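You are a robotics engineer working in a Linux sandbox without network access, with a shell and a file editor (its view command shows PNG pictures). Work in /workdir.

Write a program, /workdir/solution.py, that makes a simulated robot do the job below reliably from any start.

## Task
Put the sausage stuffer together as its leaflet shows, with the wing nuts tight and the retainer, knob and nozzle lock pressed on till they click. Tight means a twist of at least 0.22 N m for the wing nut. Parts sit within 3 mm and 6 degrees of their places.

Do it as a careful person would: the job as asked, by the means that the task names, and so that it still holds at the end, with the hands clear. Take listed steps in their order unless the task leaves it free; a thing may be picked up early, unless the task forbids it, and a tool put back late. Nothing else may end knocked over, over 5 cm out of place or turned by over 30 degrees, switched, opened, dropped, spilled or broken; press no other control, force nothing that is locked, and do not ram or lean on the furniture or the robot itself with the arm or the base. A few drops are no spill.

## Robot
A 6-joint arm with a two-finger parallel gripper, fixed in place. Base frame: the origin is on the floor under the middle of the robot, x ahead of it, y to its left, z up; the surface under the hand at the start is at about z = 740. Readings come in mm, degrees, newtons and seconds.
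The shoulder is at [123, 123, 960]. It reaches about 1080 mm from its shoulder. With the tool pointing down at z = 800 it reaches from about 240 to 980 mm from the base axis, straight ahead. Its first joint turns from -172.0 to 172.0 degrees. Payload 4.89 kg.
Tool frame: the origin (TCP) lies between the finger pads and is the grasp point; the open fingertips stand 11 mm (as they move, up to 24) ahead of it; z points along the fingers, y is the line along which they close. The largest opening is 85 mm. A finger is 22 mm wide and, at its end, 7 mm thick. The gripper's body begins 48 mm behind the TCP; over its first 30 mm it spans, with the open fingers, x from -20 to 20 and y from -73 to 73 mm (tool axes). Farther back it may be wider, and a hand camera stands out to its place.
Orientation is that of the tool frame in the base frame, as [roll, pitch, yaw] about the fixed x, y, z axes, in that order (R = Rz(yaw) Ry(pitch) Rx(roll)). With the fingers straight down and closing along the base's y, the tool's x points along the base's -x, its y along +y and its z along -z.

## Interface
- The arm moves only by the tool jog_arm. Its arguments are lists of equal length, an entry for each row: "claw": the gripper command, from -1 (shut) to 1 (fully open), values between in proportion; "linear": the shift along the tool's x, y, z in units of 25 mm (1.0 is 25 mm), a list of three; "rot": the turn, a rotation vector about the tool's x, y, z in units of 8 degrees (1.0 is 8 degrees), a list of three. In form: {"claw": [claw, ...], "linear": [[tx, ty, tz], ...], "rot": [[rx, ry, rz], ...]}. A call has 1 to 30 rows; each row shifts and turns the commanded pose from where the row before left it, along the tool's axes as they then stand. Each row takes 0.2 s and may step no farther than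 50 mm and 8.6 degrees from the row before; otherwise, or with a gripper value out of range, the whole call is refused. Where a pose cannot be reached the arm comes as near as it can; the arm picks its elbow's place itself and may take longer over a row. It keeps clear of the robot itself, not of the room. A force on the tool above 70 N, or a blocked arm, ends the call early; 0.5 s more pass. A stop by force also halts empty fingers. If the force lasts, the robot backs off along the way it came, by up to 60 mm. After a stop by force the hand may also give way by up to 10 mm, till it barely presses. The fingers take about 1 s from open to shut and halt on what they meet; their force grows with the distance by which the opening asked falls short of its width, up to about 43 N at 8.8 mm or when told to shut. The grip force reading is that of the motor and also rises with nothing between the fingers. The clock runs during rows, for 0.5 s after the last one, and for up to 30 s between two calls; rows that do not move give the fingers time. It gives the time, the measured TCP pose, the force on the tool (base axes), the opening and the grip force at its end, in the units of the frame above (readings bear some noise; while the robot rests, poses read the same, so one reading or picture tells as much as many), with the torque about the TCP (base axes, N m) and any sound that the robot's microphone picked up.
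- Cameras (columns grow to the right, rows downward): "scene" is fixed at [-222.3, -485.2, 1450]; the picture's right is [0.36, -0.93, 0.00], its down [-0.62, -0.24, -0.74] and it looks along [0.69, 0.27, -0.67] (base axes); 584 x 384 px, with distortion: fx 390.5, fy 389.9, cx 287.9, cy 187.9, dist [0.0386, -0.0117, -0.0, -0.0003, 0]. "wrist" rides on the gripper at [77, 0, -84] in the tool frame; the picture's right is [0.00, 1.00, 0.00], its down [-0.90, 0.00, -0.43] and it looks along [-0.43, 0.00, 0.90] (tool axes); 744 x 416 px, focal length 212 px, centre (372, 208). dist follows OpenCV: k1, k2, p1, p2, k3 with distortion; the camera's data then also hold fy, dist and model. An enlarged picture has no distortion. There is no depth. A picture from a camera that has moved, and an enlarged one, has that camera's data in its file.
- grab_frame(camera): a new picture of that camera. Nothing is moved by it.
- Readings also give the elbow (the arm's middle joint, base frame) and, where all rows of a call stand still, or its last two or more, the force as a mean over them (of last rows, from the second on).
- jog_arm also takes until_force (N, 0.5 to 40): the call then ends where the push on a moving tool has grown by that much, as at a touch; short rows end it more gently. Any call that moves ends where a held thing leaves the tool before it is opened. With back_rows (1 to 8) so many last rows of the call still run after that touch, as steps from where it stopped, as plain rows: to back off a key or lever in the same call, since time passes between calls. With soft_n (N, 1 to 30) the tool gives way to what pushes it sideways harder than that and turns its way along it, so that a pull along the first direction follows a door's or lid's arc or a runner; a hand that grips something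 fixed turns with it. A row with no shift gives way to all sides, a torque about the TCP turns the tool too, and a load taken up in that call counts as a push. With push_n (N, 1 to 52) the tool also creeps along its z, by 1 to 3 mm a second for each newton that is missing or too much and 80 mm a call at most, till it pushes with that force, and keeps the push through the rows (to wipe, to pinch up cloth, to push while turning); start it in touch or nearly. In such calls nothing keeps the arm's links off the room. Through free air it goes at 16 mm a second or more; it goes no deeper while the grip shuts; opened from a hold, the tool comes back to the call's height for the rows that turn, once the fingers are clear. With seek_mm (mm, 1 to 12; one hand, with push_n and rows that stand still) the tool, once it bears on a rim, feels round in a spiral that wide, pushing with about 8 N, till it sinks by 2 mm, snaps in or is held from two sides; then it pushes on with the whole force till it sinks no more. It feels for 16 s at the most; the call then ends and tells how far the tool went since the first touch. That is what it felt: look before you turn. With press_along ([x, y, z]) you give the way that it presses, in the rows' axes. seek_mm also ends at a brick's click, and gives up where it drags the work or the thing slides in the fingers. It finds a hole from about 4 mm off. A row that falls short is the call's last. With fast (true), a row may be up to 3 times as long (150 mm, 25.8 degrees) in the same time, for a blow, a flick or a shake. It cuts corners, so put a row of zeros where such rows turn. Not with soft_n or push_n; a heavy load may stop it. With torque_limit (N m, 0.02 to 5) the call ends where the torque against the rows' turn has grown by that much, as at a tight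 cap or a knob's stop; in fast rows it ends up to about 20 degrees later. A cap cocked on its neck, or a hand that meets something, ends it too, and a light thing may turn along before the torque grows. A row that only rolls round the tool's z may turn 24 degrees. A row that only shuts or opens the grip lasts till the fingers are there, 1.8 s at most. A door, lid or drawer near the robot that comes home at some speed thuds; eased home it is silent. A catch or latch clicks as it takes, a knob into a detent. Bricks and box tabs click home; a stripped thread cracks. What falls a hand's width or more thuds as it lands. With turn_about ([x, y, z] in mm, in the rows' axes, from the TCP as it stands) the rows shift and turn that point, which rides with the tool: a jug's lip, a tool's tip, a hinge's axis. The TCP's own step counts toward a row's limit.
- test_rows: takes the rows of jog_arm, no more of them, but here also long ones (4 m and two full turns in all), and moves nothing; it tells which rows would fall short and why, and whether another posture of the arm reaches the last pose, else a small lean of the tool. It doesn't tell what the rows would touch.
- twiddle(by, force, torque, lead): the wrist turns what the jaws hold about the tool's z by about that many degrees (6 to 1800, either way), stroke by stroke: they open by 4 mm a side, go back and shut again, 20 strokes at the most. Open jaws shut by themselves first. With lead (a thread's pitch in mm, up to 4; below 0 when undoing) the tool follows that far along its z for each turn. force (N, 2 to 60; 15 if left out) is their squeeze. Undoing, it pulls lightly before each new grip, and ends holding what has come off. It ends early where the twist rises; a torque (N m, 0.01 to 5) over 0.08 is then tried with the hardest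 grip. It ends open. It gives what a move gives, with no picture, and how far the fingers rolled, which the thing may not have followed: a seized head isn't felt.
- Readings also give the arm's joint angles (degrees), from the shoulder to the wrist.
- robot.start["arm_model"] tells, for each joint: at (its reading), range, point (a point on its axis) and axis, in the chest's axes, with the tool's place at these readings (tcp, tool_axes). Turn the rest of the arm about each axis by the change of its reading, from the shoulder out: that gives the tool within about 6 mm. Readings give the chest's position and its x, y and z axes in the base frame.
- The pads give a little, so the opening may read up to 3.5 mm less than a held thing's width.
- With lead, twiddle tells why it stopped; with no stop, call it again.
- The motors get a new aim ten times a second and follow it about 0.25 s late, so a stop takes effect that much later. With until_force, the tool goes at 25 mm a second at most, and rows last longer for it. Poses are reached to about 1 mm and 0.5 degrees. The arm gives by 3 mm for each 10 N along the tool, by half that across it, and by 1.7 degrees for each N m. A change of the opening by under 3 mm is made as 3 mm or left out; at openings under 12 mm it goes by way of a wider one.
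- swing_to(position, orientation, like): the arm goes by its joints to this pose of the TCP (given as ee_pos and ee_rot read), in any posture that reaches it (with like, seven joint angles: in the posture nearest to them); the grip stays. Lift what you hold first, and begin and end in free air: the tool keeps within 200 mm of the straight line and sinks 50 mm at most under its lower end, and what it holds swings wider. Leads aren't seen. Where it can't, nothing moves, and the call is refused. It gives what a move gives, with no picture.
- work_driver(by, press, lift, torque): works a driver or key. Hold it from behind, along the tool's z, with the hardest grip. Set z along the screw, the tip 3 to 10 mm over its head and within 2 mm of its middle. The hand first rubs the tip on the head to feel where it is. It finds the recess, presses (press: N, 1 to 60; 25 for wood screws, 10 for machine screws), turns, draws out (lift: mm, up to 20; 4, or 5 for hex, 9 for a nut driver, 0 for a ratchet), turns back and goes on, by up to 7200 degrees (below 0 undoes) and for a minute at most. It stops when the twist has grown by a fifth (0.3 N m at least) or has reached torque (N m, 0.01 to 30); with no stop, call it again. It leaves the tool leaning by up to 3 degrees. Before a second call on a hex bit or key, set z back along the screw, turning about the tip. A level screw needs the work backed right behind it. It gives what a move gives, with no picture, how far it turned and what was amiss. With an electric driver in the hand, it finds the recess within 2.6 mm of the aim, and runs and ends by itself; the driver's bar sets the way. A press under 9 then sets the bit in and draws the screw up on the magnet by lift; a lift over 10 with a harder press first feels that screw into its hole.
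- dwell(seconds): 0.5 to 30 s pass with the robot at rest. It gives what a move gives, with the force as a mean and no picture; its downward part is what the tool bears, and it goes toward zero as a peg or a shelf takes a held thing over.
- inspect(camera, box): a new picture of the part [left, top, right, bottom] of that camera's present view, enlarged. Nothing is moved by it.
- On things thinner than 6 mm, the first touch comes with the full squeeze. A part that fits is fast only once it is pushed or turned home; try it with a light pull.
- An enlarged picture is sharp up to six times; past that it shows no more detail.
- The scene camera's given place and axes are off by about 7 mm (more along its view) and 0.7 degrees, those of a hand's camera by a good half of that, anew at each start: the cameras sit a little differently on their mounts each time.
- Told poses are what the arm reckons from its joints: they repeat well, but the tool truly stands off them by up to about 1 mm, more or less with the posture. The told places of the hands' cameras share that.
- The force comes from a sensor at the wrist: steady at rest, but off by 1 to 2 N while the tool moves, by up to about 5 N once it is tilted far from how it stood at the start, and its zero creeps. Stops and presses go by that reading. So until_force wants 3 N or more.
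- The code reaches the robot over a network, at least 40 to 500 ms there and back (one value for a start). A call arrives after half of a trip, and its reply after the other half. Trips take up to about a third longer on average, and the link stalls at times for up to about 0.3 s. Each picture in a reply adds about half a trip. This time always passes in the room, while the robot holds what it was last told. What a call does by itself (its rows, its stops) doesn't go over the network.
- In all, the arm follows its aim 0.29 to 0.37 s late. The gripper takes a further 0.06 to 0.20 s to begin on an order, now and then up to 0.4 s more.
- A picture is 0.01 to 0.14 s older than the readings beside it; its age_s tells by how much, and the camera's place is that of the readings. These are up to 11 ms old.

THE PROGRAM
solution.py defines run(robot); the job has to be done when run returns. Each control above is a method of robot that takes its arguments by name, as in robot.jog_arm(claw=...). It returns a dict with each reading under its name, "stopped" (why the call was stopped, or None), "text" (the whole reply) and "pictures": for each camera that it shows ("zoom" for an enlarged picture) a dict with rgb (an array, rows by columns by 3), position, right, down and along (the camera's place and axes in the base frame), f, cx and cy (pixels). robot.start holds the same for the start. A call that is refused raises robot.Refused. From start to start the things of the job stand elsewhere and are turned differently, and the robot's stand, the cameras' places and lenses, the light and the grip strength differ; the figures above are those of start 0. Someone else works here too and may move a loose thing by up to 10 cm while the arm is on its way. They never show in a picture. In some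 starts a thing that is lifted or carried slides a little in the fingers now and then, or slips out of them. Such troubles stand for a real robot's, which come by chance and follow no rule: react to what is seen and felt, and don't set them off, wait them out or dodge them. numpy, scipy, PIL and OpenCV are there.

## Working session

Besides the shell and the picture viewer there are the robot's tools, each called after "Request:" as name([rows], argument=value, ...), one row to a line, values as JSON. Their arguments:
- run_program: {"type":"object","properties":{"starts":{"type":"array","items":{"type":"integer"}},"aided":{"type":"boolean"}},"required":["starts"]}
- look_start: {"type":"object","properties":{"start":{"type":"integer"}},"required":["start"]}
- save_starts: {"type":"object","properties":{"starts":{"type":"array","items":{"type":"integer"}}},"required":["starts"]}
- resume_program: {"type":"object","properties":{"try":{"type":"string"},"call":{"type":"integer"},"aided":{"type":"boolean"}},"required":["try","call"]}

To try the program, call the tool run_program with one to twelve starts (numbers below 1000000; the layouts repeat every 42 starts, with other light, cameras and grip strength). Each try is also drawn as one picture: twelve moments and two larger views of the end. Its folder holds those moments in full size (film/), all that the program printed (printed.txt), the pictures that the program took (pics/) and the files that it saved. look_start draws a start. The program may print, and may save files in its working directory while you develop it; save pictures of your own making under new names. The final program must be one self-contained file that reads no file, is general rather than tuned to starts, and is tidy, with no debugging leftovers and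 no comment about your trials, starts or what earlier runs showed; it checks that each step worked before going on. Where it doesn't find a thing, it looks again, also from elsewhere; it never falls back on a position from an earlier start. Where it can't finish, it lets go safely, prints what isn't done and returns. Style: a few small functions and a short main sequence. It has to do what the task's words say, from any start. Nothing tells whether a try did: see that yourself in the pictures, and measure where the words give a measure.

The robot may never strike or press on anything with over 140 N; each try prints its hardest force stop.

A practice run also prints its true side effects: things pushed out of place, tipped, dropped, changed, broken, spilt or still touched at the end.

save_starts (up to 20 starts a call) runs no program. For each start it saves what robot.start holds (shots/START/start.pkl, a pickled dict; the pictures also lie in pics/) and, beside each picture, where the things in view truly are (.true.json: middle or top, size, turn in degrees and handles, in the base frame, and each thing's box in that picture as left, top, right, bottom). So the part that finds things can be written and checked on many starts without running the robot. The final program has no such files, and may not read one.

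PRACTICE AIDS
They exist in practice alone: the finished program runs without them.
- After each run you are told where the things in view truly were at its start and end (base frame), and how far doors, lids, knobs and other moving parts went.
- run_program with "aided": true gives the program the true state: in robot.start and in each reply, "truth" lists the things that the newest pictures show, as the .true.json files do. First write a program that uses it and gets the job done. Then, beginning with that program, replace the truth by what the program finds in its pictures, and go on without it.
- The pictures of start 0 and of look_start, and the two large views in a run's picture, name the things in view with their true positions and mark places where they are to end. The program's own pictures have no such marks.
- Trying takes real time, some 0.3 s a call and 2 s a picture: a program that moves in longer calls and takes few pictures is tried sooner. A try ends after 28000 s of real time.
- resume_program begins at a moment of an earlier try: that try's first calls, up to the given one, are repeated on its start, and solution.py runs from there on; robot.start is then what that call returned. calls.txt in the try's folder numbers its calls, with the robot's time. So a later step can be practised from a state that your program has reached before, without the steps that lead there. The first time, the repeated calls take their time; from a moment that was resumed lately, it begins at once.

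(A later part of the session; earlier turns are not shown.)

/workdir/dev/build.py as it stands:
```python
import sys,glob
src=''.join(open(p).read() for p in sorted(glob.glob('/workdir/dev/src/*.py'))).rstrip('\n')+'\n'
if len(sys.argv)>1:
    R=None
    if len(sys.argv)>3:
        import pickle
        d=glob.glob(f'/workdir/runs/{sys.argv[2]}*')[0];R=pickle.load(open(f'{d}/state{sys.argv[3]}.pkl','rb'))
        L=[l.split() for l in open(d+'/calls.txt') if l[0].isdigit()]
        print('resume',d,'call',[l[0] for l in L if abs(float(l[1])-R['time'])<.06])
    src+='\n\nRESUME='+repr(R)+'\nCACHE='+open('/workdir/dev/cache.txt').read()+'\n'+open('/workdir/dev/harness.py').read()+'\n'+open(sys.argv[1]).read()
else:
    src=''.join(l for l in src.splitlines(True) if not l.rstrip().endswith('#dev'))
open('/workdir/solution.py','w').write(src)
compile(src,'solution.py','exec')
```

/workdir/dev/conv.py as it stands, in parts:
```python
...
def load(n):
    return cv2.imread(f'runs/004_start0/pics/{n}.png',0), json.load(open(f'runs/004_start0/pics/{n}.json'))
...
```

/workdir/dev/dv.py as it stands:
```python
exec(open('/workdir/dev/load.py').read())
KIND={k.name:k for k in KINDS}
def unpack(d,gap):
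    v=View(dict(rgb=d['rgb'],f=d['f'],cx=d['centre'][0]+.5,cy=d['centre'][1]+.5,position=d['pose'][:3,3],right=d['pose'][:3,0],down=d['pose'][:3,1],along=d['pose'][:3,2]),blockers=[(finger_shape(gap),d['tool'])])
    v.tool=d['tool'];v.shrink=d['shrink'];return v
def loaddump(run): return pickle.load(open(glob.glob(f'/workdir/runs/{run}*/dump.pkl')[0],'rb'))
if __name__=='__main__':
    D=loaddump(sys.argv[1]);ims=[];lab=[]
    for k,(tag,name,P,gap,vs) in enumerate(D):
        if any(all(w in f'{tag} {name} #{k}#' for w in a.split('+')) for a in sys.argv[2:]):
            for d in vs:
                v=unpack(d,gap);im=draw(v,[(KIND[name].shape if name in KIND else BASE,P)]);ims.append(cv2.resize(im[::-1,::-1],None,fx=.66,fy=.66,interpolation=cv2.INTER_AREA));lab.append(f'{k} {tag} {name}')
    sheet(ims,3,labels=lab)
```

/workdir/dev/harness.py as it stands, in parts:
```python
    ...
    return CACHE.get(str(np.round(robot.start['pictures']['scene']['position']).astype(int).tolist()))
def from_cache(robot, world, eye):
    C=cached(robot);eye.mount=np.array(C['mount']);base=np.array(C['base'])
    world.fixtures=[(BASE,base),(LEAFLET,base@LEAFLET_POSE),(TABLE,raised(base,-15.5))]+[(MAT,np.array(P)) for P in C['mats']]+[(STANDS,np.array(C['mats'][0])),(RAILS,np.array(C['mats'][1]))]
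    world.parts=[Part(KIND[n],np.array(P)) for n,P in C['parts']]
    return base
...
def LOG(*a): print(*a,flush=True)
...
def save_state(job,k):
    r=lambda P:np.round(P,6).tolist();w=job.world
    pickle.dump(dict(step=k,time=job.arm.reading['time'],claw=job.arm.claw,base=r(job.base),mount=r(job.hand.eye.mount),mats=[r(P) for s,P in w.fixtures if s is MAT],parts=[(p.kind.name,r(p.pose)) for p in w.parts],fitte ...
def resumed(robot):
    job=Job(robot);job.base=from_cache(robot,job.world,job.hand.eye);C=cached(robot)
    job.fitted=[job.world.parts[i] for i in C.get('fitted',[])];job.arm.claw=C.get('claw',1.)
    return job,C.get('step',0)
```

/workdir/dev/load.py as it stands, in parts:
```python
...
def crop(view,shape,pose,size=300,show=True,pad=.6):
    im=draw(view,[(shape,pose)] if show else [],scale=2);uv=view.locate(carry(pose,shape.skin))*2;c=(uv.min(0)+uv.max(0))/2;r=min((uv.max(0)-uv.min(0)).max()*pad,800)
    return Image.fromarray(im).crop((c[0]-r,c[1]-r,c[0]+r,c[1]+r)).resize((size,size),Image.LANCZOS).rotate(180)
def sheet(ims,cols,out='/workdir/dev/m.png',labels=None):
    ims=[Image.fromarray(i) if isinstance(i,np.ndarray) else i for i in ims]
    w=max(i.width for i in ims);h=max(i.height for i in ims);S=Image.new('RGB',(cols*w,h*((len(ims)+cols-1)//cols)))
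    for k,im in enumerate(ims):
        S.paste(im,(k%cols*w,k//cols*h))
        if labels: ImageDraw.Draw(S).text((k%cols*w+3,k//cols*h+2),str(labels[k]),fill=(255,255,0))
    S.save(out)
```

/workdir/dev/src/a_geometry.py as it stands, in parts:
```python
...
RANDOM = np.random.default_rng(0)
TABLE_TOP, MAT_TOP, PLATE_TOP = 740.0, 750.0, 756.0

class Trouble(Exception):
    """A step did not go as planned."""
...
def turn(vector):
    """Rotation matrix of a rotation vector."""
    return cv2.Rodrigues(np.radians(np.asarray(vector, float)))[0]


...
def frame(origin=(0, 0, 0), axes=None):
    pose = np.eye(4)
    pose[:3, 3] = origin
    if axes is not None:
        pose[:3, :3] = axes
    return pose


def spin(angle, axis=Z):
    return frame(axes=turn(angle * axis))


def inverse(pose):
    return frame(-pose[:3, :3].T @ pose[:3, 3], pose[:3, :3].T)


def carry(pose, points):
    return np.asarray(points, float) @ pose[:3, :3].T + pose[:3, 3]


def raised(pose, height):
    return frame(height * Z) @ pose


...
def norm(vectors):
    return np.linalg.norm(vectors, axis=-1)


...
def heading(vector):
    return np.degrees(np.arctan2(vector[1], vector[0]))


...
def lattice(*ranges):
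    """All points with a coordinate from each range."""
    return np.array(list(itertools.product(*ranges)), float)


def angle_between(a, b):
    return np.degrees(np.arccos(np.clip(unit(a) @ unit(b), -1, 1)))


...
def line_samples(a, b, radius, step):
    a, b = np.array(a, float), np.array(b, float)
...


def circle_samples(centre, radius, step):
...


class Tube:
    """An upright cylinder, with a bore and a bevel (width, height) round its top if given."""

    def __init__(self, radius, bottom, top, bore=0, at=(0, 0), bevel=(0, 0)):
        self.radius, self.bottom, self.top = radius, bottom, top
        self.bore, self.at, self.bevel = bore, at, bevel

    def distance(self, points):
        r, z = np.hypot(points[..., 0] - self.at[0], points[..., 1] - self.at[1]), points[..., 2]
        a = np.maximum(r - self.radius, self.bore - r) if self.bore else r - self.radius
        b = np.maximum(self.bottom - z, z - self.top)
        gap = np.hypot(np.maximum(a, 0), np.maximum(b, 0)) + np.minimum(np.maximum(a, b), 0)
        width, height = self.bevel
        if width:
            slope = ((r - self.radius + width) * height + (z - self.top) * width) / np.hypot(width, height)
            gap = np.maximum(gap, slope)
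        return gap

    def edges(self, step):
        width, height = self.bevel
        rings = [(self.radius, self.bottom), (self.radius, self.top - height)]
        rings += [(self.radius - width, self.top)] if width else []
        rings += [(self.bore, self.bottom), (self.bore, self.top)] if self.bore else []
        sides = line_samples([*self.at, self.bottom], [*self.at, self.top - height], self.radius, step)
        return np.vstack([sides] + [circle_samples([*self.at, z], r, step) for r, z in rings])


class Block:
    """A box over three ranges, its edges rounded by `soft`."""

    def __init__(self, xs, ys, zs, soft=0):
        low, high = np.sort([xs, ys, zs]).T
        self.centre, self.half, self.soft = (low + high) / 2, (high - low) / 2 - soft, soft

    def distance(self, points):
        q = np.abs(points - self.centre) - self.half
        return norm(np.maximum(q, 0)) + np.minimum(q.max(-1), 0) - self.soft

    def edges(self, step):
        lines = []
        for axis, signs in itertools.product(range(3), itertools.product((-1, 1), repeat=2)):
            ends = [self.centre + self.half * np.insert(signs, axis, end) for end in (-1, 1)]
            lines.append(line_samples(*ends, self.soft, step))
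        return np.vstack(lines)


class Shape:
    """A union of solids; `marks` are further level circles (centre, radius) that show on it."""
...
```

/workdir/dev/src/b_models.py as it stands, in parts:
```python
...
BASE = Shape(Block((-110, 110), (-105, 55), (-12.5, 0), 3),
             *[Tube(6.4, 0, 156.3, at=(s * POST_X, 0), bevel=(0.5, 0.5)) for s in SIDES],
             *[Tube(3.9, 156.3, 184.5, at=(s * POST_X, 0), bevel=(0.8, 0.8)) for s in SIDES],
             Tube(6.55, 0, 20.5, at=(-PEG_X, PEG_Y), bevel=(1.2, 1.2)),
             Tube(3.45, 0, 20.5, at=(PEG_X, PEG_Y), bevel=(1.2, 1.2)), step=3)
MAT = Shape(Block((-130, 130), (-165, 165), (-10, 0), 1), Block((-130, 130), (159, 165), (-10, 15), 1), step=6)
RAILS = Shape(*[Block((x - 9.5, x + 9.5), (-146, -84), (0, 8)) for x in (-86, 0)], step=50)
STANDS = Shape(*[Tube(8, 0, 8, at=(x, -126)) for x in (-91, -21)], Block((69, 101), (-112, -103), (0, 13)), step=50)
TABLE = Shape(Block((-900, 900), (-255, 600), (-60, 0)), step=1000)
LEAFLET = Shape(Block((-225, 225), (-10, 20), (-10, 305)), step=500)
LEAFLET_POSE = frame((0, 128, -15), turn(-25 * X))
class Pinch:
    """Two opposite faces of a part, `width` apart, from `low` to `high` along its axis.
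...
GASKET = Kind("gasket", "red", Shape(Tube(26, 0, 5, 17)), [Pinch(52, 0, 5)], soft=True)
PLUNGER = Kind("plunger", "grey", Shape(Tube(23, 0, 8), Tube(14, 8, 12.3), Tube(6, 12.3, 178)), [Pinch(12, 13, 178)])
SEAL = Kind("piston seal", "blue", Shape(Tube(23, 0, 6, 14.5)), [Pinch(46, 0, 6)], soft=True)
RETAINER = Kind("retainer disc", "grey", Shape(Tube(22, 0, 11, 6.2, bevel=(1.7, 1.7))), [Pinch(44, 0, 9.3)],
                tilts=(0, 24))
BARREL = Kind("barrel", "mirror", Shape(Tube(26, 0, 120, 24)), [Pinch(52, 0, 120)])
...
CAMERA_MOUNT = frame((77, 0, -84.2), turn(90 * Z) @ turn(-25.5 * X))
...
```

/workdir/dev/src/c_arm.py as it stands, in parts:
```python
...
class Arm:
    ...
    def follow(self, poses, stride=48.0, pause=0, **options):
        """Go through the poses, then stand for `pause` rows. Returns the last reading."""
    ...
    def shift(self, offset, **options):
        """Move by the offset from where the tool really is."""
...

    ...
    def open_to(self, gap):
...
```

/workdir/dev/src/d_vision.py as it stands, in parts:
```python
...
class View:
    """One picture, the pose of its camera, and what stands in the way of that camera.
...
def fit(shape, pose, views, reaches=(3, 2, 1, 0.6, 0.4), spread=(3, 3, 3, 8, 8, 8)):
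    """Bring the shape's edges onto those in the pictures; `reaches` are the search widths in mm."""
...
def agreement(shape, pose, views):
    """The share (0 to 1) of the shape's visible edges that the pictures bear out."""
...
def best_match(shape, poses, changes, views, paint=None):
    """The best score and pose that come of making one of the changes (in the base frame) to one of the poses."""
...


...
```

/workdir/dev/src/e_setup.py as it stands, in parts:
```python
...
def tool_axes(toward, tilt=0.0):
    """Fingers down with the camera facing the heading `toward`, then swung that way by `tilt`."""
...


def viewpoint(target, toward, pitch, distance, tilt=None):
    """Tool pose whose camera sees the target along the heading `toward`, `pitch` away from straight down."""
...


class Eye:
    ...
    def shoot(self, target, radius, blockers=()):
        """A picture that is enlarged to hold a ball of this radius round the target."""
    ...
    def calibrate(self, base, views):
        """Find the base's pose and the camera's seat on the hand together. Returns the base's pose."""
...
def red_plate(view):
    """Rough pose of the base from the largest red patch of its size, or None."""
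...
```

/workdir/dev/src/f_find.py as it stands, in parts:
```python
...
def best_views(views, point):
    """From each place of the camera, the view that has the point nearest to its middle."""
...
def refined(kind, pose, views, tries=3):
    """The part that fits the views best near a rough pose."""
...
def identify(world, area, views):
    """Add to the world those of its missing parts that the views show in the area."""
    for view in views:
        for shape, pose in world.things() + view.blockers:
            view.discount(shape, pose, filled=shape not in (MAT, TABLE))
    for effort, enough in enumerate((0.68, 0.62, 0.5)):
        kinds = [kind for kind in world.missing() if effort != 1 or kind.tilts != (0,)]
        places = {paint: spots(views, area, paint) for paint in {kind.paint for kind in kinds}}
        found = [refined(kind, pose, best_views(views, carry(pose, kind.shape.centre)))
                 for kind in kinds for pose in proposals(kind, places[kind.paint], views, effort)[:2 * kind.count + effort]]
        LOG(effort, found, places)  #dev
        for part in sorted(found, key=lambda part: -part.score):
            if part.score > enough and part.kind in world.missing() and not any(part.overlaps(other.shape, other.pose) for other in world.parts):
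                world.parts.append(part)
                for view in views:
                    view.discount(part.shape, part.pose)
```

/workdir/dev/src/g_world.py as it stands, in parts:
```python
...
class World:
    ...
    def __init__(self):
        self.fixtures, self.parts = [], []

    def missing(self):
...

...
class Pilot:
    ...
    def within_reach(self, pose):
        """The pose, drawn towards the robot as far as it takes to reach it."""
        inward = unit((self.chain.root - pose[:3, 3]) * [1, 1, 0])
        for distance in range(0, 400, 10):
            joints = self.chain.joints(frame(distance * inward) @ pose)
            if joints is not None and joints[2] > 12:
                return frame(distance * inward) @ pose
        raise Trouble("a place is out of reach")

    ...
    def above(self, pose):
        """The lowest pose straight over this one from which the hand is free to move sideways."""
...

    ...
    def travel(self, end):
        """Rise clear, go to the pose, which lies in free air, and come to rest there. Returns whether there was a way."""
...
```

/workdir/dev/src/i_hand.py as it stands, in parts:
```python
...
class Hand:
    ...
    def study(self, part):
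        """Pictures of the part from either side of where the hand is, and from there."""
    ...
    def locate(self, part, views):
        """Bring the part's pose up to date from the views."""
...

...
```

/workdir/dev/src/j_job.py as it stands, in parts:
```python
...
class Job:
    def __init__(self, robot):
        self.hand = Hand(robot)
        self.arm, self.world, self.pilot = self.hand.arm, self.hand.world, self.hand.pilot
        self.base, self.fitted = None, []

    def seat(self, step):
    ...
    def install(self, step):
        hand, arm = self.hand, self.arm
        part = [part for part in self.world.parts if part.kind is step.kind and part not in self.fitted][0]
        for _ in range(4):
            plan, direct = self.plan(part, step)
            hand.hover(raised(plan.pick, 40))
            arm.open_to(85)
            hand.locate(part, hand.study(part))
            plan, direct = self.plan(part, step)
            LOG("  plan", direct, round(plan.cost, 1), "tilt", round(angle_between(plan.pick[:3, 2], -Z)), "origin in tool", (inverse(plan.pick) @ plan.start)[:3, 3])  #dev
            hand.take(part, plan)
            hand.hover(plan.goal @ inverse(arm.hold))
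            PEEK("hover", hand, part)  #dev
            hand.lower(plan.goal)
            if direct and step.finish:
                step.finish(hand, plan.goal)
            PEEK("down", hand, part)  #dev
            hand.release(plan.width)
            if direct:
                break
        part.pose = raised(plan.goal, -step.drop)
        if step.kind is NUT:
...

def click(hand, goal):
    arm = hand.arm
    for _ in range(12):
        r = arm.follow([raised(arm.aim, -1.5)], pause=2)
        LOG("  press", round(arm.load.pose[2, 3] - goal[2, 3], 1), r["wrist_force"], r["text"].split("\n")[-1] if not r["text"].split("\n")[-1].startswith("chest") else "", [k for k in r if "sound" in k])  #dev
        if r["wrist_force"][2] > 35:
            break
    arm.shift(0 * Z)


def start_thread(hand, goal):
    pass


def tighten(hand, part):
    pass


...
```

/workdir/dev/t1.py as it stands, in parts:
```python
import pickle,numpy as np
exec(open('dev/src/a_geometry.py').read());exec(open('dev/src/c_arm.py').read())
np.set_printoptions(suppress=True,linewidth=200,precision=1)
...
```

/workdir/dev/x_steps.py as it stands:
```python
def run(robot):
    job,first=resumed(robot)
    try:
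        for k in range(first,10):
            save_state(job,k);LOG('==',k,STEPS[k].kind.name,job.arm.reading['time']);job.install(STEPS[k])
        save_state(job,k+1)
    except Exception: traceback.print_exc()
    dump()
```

View /workdir/dev/m.png

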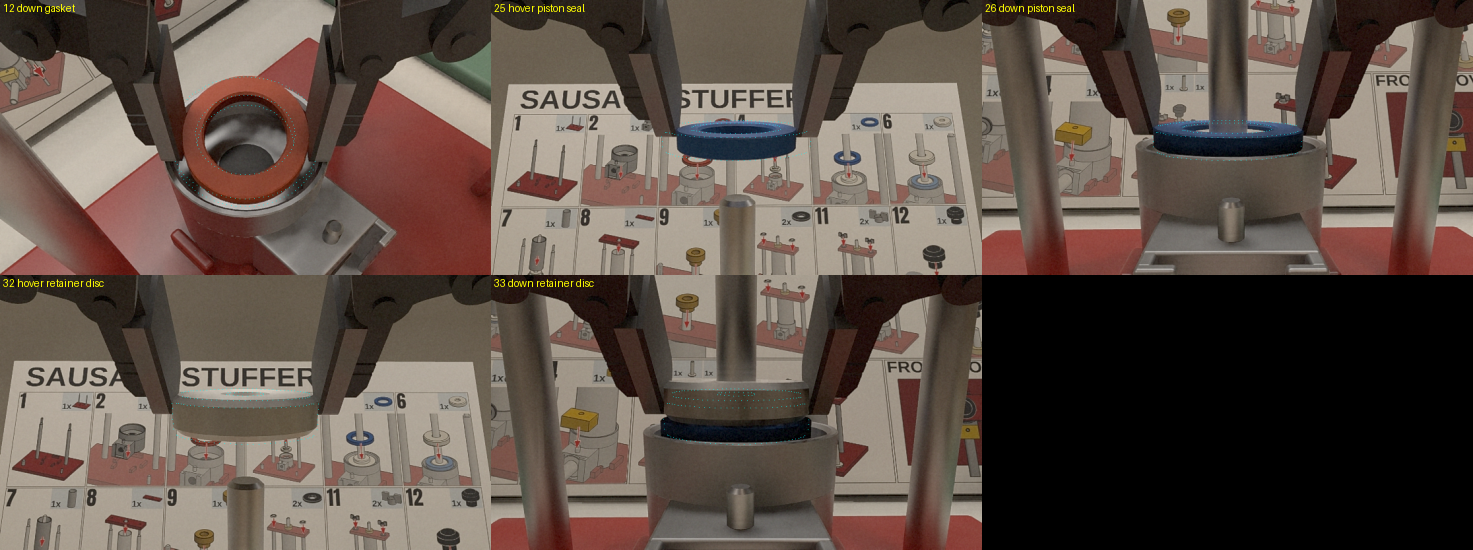

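```bash
cd /workdir/dev; cat > dc.py <<'EOF'
exec(open('/workdir/dev/dv.py').read().split("if __name__")[0])
D=loaddump(sys.argv[1]);ims=[];lab=[]
for k,(tag,name,P,gap,vs) in enumerate(D):
    if any(all(w in f'{tag} {name} #{k}#' for w in a.split('+')) for a in sys.argv[2:]):
        for d in vs:
            v=unpack(d,gap);ims.append(crop(v,KIND[name].shape,P,370,True,.7));lab.append(f'{k} {tag} {name}')
sheet(ims,4,labels=lab)
EOF
python dc.py 013 retainer+open retainer+shut retainer+lifted retainer+hover
```

```text
(no output)
```

View /workdir/dev/m.png

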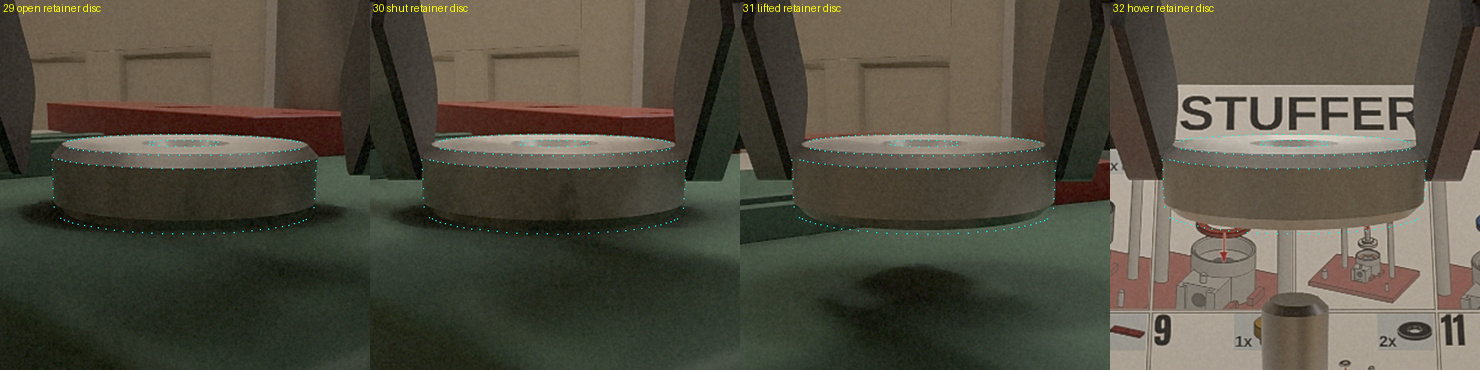

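```bash
cd /workdir/dev; python - <<'EOF'
p='src/a_geometry.py';s=open(p).read()
a=s.index('class Tube:');b=s.index('class Block:')
s=s[:a]+'''class Tube:
    """An upright cylinder, with a bore and with bevels (width, height) round its top and foot if given."""

    def __init__(self, radius, bottom, top, bore=0, at=(0, 0), bevel=(0, 0), foot=(0, 0)):
        self.radius, self.bottom, self.top = radius, bottom, top
        self.bore, self.at, self.bevel, self.foot = bore, at, bevel, foot

    def distance(self, points):
        r, z = np.hypot(points[..., 0] - self.at[0], points[..., 1] - self.at[1]), points[..., 2]
        a = np.maximum(r - self.radius, self.bore - r) if self.bore else r - self.radius
        b = np.maximum(self.bottom - z, z - self.top)
        gap = np.hypot(np.maximum(a, 0), np.maximum(b, 0)) + np.minimum(np.maximum(a, b), 0)
        for (width, height), beyond in ((self.bevel, z - self.top), (self.foot, self.bottom - z)):
            if width:
                gap = np.maximum(gap, ((r - self.radius + width) * height + beyond * width) / np.hypot(width, height))
        return gap

    def edges(self, step):
        low, high = self.bottom + self.foot[1], self.top - self.bevel[1]
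        rings = {(self.radius, low), (self.radius, high), (self.radius - self.foot[0], self.bottom),
                 (self.radius - self.bevel[0], self.top), (self.bore, self.bottom), (self.bore, self.top)}
        sides = line_samples([*self.at, low], [*self.at, high], self.radius, step)
        return np.vstack([sides] + [circle_samples([*self.at, z], r, step) for r, z in sorted(rings) if r])


'''+s[b:]
open(p,'w').write(s)
p='src/b_models.py';s=open(p).read()
s=s.replace('''Shape(Tube(22, 0, 11, 6.2, bevel=(1.7, 1.7))), [Pinch(44, 0, 9.3)],
                tilts=(0, 24))''','''Shape(Tube(22, 0, 11, 6.2, bevel=(1.7, 1.7), foot=(1.7, 1.7))),
                [Pinch(44, 1.7, 9.3)], tilts=(0, 24))''')
s=s.replace('''Tube(6, 12.3, 178)), [Pinch(12, 13, 178)])''','''Tube(6, 12.3, 178, bevel=(1.3, 1.3))),
               [Pinch(12, 13, 176)])''')
open(p,'w').write(s)
p='src/g_world.py';s=open(p).read()
s=s.replace("joints[2] > 12:","joints[2] > 16:")
open(p,'w').write(s)
EOF
cat > src/ia_search.py <<'EOF'


# ---------------------------------------------------------------- getting to know the table

SURVEYS = [(325, -65), (-325, -65), (0, -110)], [(400, -20), (-400, -20), (230, -120), (-230, -120)]


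def spot_base(hand):
    """Rough pose of the base, from either camera and from several places."""
    arm = hand.arm
    arm.follow([raised(arm.pose, max(0, 1100 - arm.pose[2, 3]))], pause=3)
    for toward in (-20, 20, -60, 60):
        for camera in ("wrist", "scene"):
            base = red_plate(View(arm.robot.grab_frame(camera=camera)["pictures"][camera]))
            if base is not None:
                return base
        hand.pilot.travel(frame(turn(toward * Z) @ (480, 0, 1130), tool_axes(toward)))
    raise Trouble("the stuffer's base is nowhere to be seen")


def measure_base(hand, base):
    """Look at the base from all round, which also shows how the camera sits on the hand."""
    eye, world, views = hand.eye, hand.world, []
    for yaw, pitch, distance, tilt in ((0, 12, 350, -3), (80, 45, 400, 30), (80, 5, 340, 0), (0, 60, 330, 35),
                                       (0, 10, 280, -20), (-80, 5, 340, 0), (-80, 45, 400, 30)):
        world.stand_base(base)
        middle = carry(base, (0, -25, 70))
        if hand.pilot.travel(hand.pilot.within_reach(viewpoint(middle, heading(base[:3, 1]) + yaw, pitch, distance, tilt))):
            views.append(eye.shoot(middle, 135))
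            seen = red_plate(views[0]) if len(views) == 1 else None
            if seen is not None:
                base = fit(BASE, seen, views, (10, 6, 3, 2), (20, 20, 2, 0.02, 0.02, 10))
    world.stand_base(eye.calibrate(base, views))
    LOG("base", world.base[:3, 3], np.round([agreement(BASE, world.base, [view]) for view in views], 2))  #dev
    return len(views) > 3 and agreement(BASE, world.base, views) > 0.65


def overlook(hand, x, y):
    """Pictures of the table round a place in the base's frame, from four sides."""
    base, views = hand.world.base, []
    hand.arm.open_to(85)
    for aside, back in ((-130, -150), (-130, 90), (130, 90), (130, -150)):
        axes = tool_axes(heading(base[:3, 1]), heading([350, -back]) - 10)
        pose = frame(carry(base, (x + aside * np.copysign(1, x), y + back, 350)) - axes @ CAMERA_MOUNT[:3, 3], axes)
        if hand.pilot.travel(hand.pilot.above(hand.pilot.within_reach(pose))):
            views += [hand.eye.shoot(target, 90) for target in carry(base, lattice((x - 95, x + 95), (y - 115, y, y + 115), [10]))]
    return views


def find_mat(world, side, views):
    rough = [world.base @ frame((298 * side, -55, MAT_TOP - PLATE_TOP)) @ spin(yaw) for yaw in range(-6, 7, 2)]
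    shifts = lattice(*[range(-30, 31, 2)] * 2, *[[0]] * 4)
    mat = fit(MAT, best_match(MAT, rough, shifts, views)[1], views, (5, 3, 2, 1), (30, 30, 0.1, 0.02, 0.02, 10))
    world.fixtures += [(MAT, mat), (STANDS if side > 0 else RAILS, mat)]
    world.mats[side] = mat


def survey(hand, x, y):
    """Bring what is known of the loose parts round a place in the base's frame up to date."""
    world, views = hand.world, overlook(hand, x, y)
    if abs(x) > 300 and np.sign(x) not in world.mats:
        find_mat(world, np.sign(x), views)
    for part in world.loose():
        near = best_views(views, part.centre)
        if len(near) > 2 and refined(part.kind, part.pose, near, 0).score < 0.45:
            world.parts.remove(part)
    identify(world, carry(world.base, lattice(np.arange(x - 230, x + 231, 4), np.arange(-248, y + 171, 4), [-3])), views)


def search(hand, near):
    """Survey the table, beginning near a point, until no part is missing."""
    near = carry(inverse(hand.world.base), near)[:2]
    for x, y in [place for places in SURVEYS for place in sorted(places, key=lambda place: norm(place - near))]:
        if hand.world.missing():
            survey(hand, x, y)
EOF
python - <<'EOF'
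p='/workdir/dev/src/g_world.py';s=open(p).read()
s=s.replace('''        self.fixtures, self.parts = [], []
''','''        self.base, self.mats, self.fixtures, self.parts, self.fitted = None, {}, [], [], []

    def stand_base(self, base):
        self.base = base
        self.fixtures = [(BASE, base), (LEAFLET, base @ LEAFLET_POSE), (TABLE, raised(base, TABLE_TOP - PLATE_TOP))]

    def loose(self, kind=None):
        return [part for part in self.parts if part not in self.fitted and kind in (None, part.kind)]
''')
open(p,'w').write(s)
p='/workdir/dev/src/a_geometry.py';s=open(p).read()
s=s.replace("740.0, 750.0, 756.0","740.0, 750.0, 755.3")
open(p,'w').write(s)
p='/workdir/dev/src/j_job.py';s=open(p).read()
s=s.replace("        self.base, self.fitted = None, []\n","")
s=s.replace("self.base","self.world.base").replace("self.fitted","self.world.fitted")
s=s.replace('''        part = [part for part in self.world.parts if part.kind is step.kind and part not in self.world.fitted][0]
        for _ in range(4):
''','''        for _ in range(5):
            part = self.world.loose(step.kind)[0]
''')
s=s.replace('''            hand.locate(part, hand.study(part))
            plan, direct''','''            try:
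                hand.locate(part, hand.study(part))
            except Lost:
                self.world.parts.remove(part)
                search(hand, part.centre)
                continue
            plan, direct''')
a=s.index('def click');b=s.index('def tighten')
s=s[:a]+'''def click(hand, goal):
    arm = hand.arm
    for _ in range(12):
        r = arm.follow([raised(arm.aim, -1.5)], pause=2)
        LOG("  press", round(arm.load.pose[2, 3] - goal[2, 3], 1), r["wrist_force"], r.get("heard"))  #dev
        if r["wrist_force"][2] > 35 or r.get("heard"):
            break
    arm.shift(0 * Z)


def start_thread(hand, goal):
    arm = hand.arm
    save_state(JOB, 100)
    raise Trouble("stop")


'''+s[b:]
open(p,'w').write(s)
p='/workdir/dev/harness.py';s=open(p).read()
a=s.index("    world.fixtures=");b=s.index("    world.parts=")
s=s[:a]+"    world.stand_base(base);world.mats={1:np.array(C['mats'][0]),-1:np.array(C['mats'][1])};world.fixtures+=[(MAT,world.mats[1]),(MAT,world.mats[-1]),(STANDS,world.mats[1]),(RAILS,world.mats[-1])]\n"+s[b:]
s=s.replace("base=r(job.base)","base=r(w.base)").replace("for p in job.fitted","for p in w.fitted").replace("job.base=from_cache","from_cache").replace("job.fitted=","job.world.fitted=")
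s=s.replace("mats=[r(P) for s,P in w.fixtures if s is MAT]","mats=[r(w.mats[1]),r(w.mats[-1])],load=(w.parts.index(job.arm.load),r(job.arm.hold)) if job.arm.load else None")
s=s.replace("    return job,C.get('step',0)","""    if C.get('load'): job.arm.load=job.world.parts[C['load'][0]];job.arm.hold=np.array(C['load'][1])
    global JOB;JOB=job
    return job,C.get('step',0)""")
open(p,'w').write(s)
p='/workdir/dev/src/f_find.py';s=open(p).read()
s=s.replace("        LOG(effort, found, places)  #dev\n","")
s=s.replace("                world.parts.append(part)\n","                world.parts.append(part)\n                LOG('  found', effort, part.kind.name, round(part.score, 2), carry(inverse(world.base), part.centre).round(), round(angle_between(part.pose[:3, 2], Z)))  #dev\n")
open(p,'w').write(s)
EOF
sed -i 's/range(first,10)/range(first,17)/' x_steps.py; python build.py x_steps.py 013 6
```

```text
resume /workdir/runs/013_start0 call ['341']
```

```bash
cd /workdir; ls; ls dev dev/src; wc -l dev/src/*; ls runs
```

```text
dev
pics
runs
shots
solution.py
start0
dev:
build.py
cache.txt
conv.py
crops.py
dc.py
dev1.py
dims.py
dims2.py
dims3.py
dv.py
geo.py
grip.py
harness.py
lib0.py
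load.py
m.png
m2.png
mkcache.py
mont.py
off.py
ortho.py
s.png
sheet.py
src
stack.py
sv.py
t1.py
t10.py
t11.py
t12.py
t13.py
t14.py
t15.py
t16.py
t17.py
t18.py
t19.py
t2.py
t20.py
t21.py
t3.py
t4.py
t5.py
t6.py
t7.py
t8.py
t9.py
tri.py
truth.py
world0.pkl
world1.pkl
world2.pkl
world3.pkl
world4.pkl
world5.pkl
world6.pkl
world7.pkl
world8.pkl
world9.pkl
x_first.py
x_ring.py
x_servo.py
x_steps.py
x_survey.py
x_survey2.py
x_touch.py

dev/src:
a_geometry.py
b_models.py
c_arm.py
d_vision.py
e_setup.py
f_find.py
g_world.py
h_grasp.py
i_hand.py
ia_search.py
j_job.py
  219 dev/src/a_geometry.py
  122 dev/src/b_models.py
  130 dev/src/c_arm.py
  215 dev/src/d_vision.py
   62 dev/src/e_setup.py
  103 dev/src/f_find.py
   97 dev/src/g_world.py
   79 dev/src/h_grasp.py
   93 dev/src/i_hand.py
   75 dev/src/ia_search.py
  126 dev/src/j_job.py
 1321 total
002_start1
003_start0
004_start0
005_start0
006_start1
007_start0
007_start10
007_start11
007_start13
007_start17
007_start2
007_start3
007_start4
007_start5
007_start7
007_start8
007_start9
008_start0
008_start1
008_start2
008_start3
008_start4
008_start5
008_start6
008_start7
008_start8
008_start9
009_start0
010_start0
011_start0
012_start0
013_start0
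```

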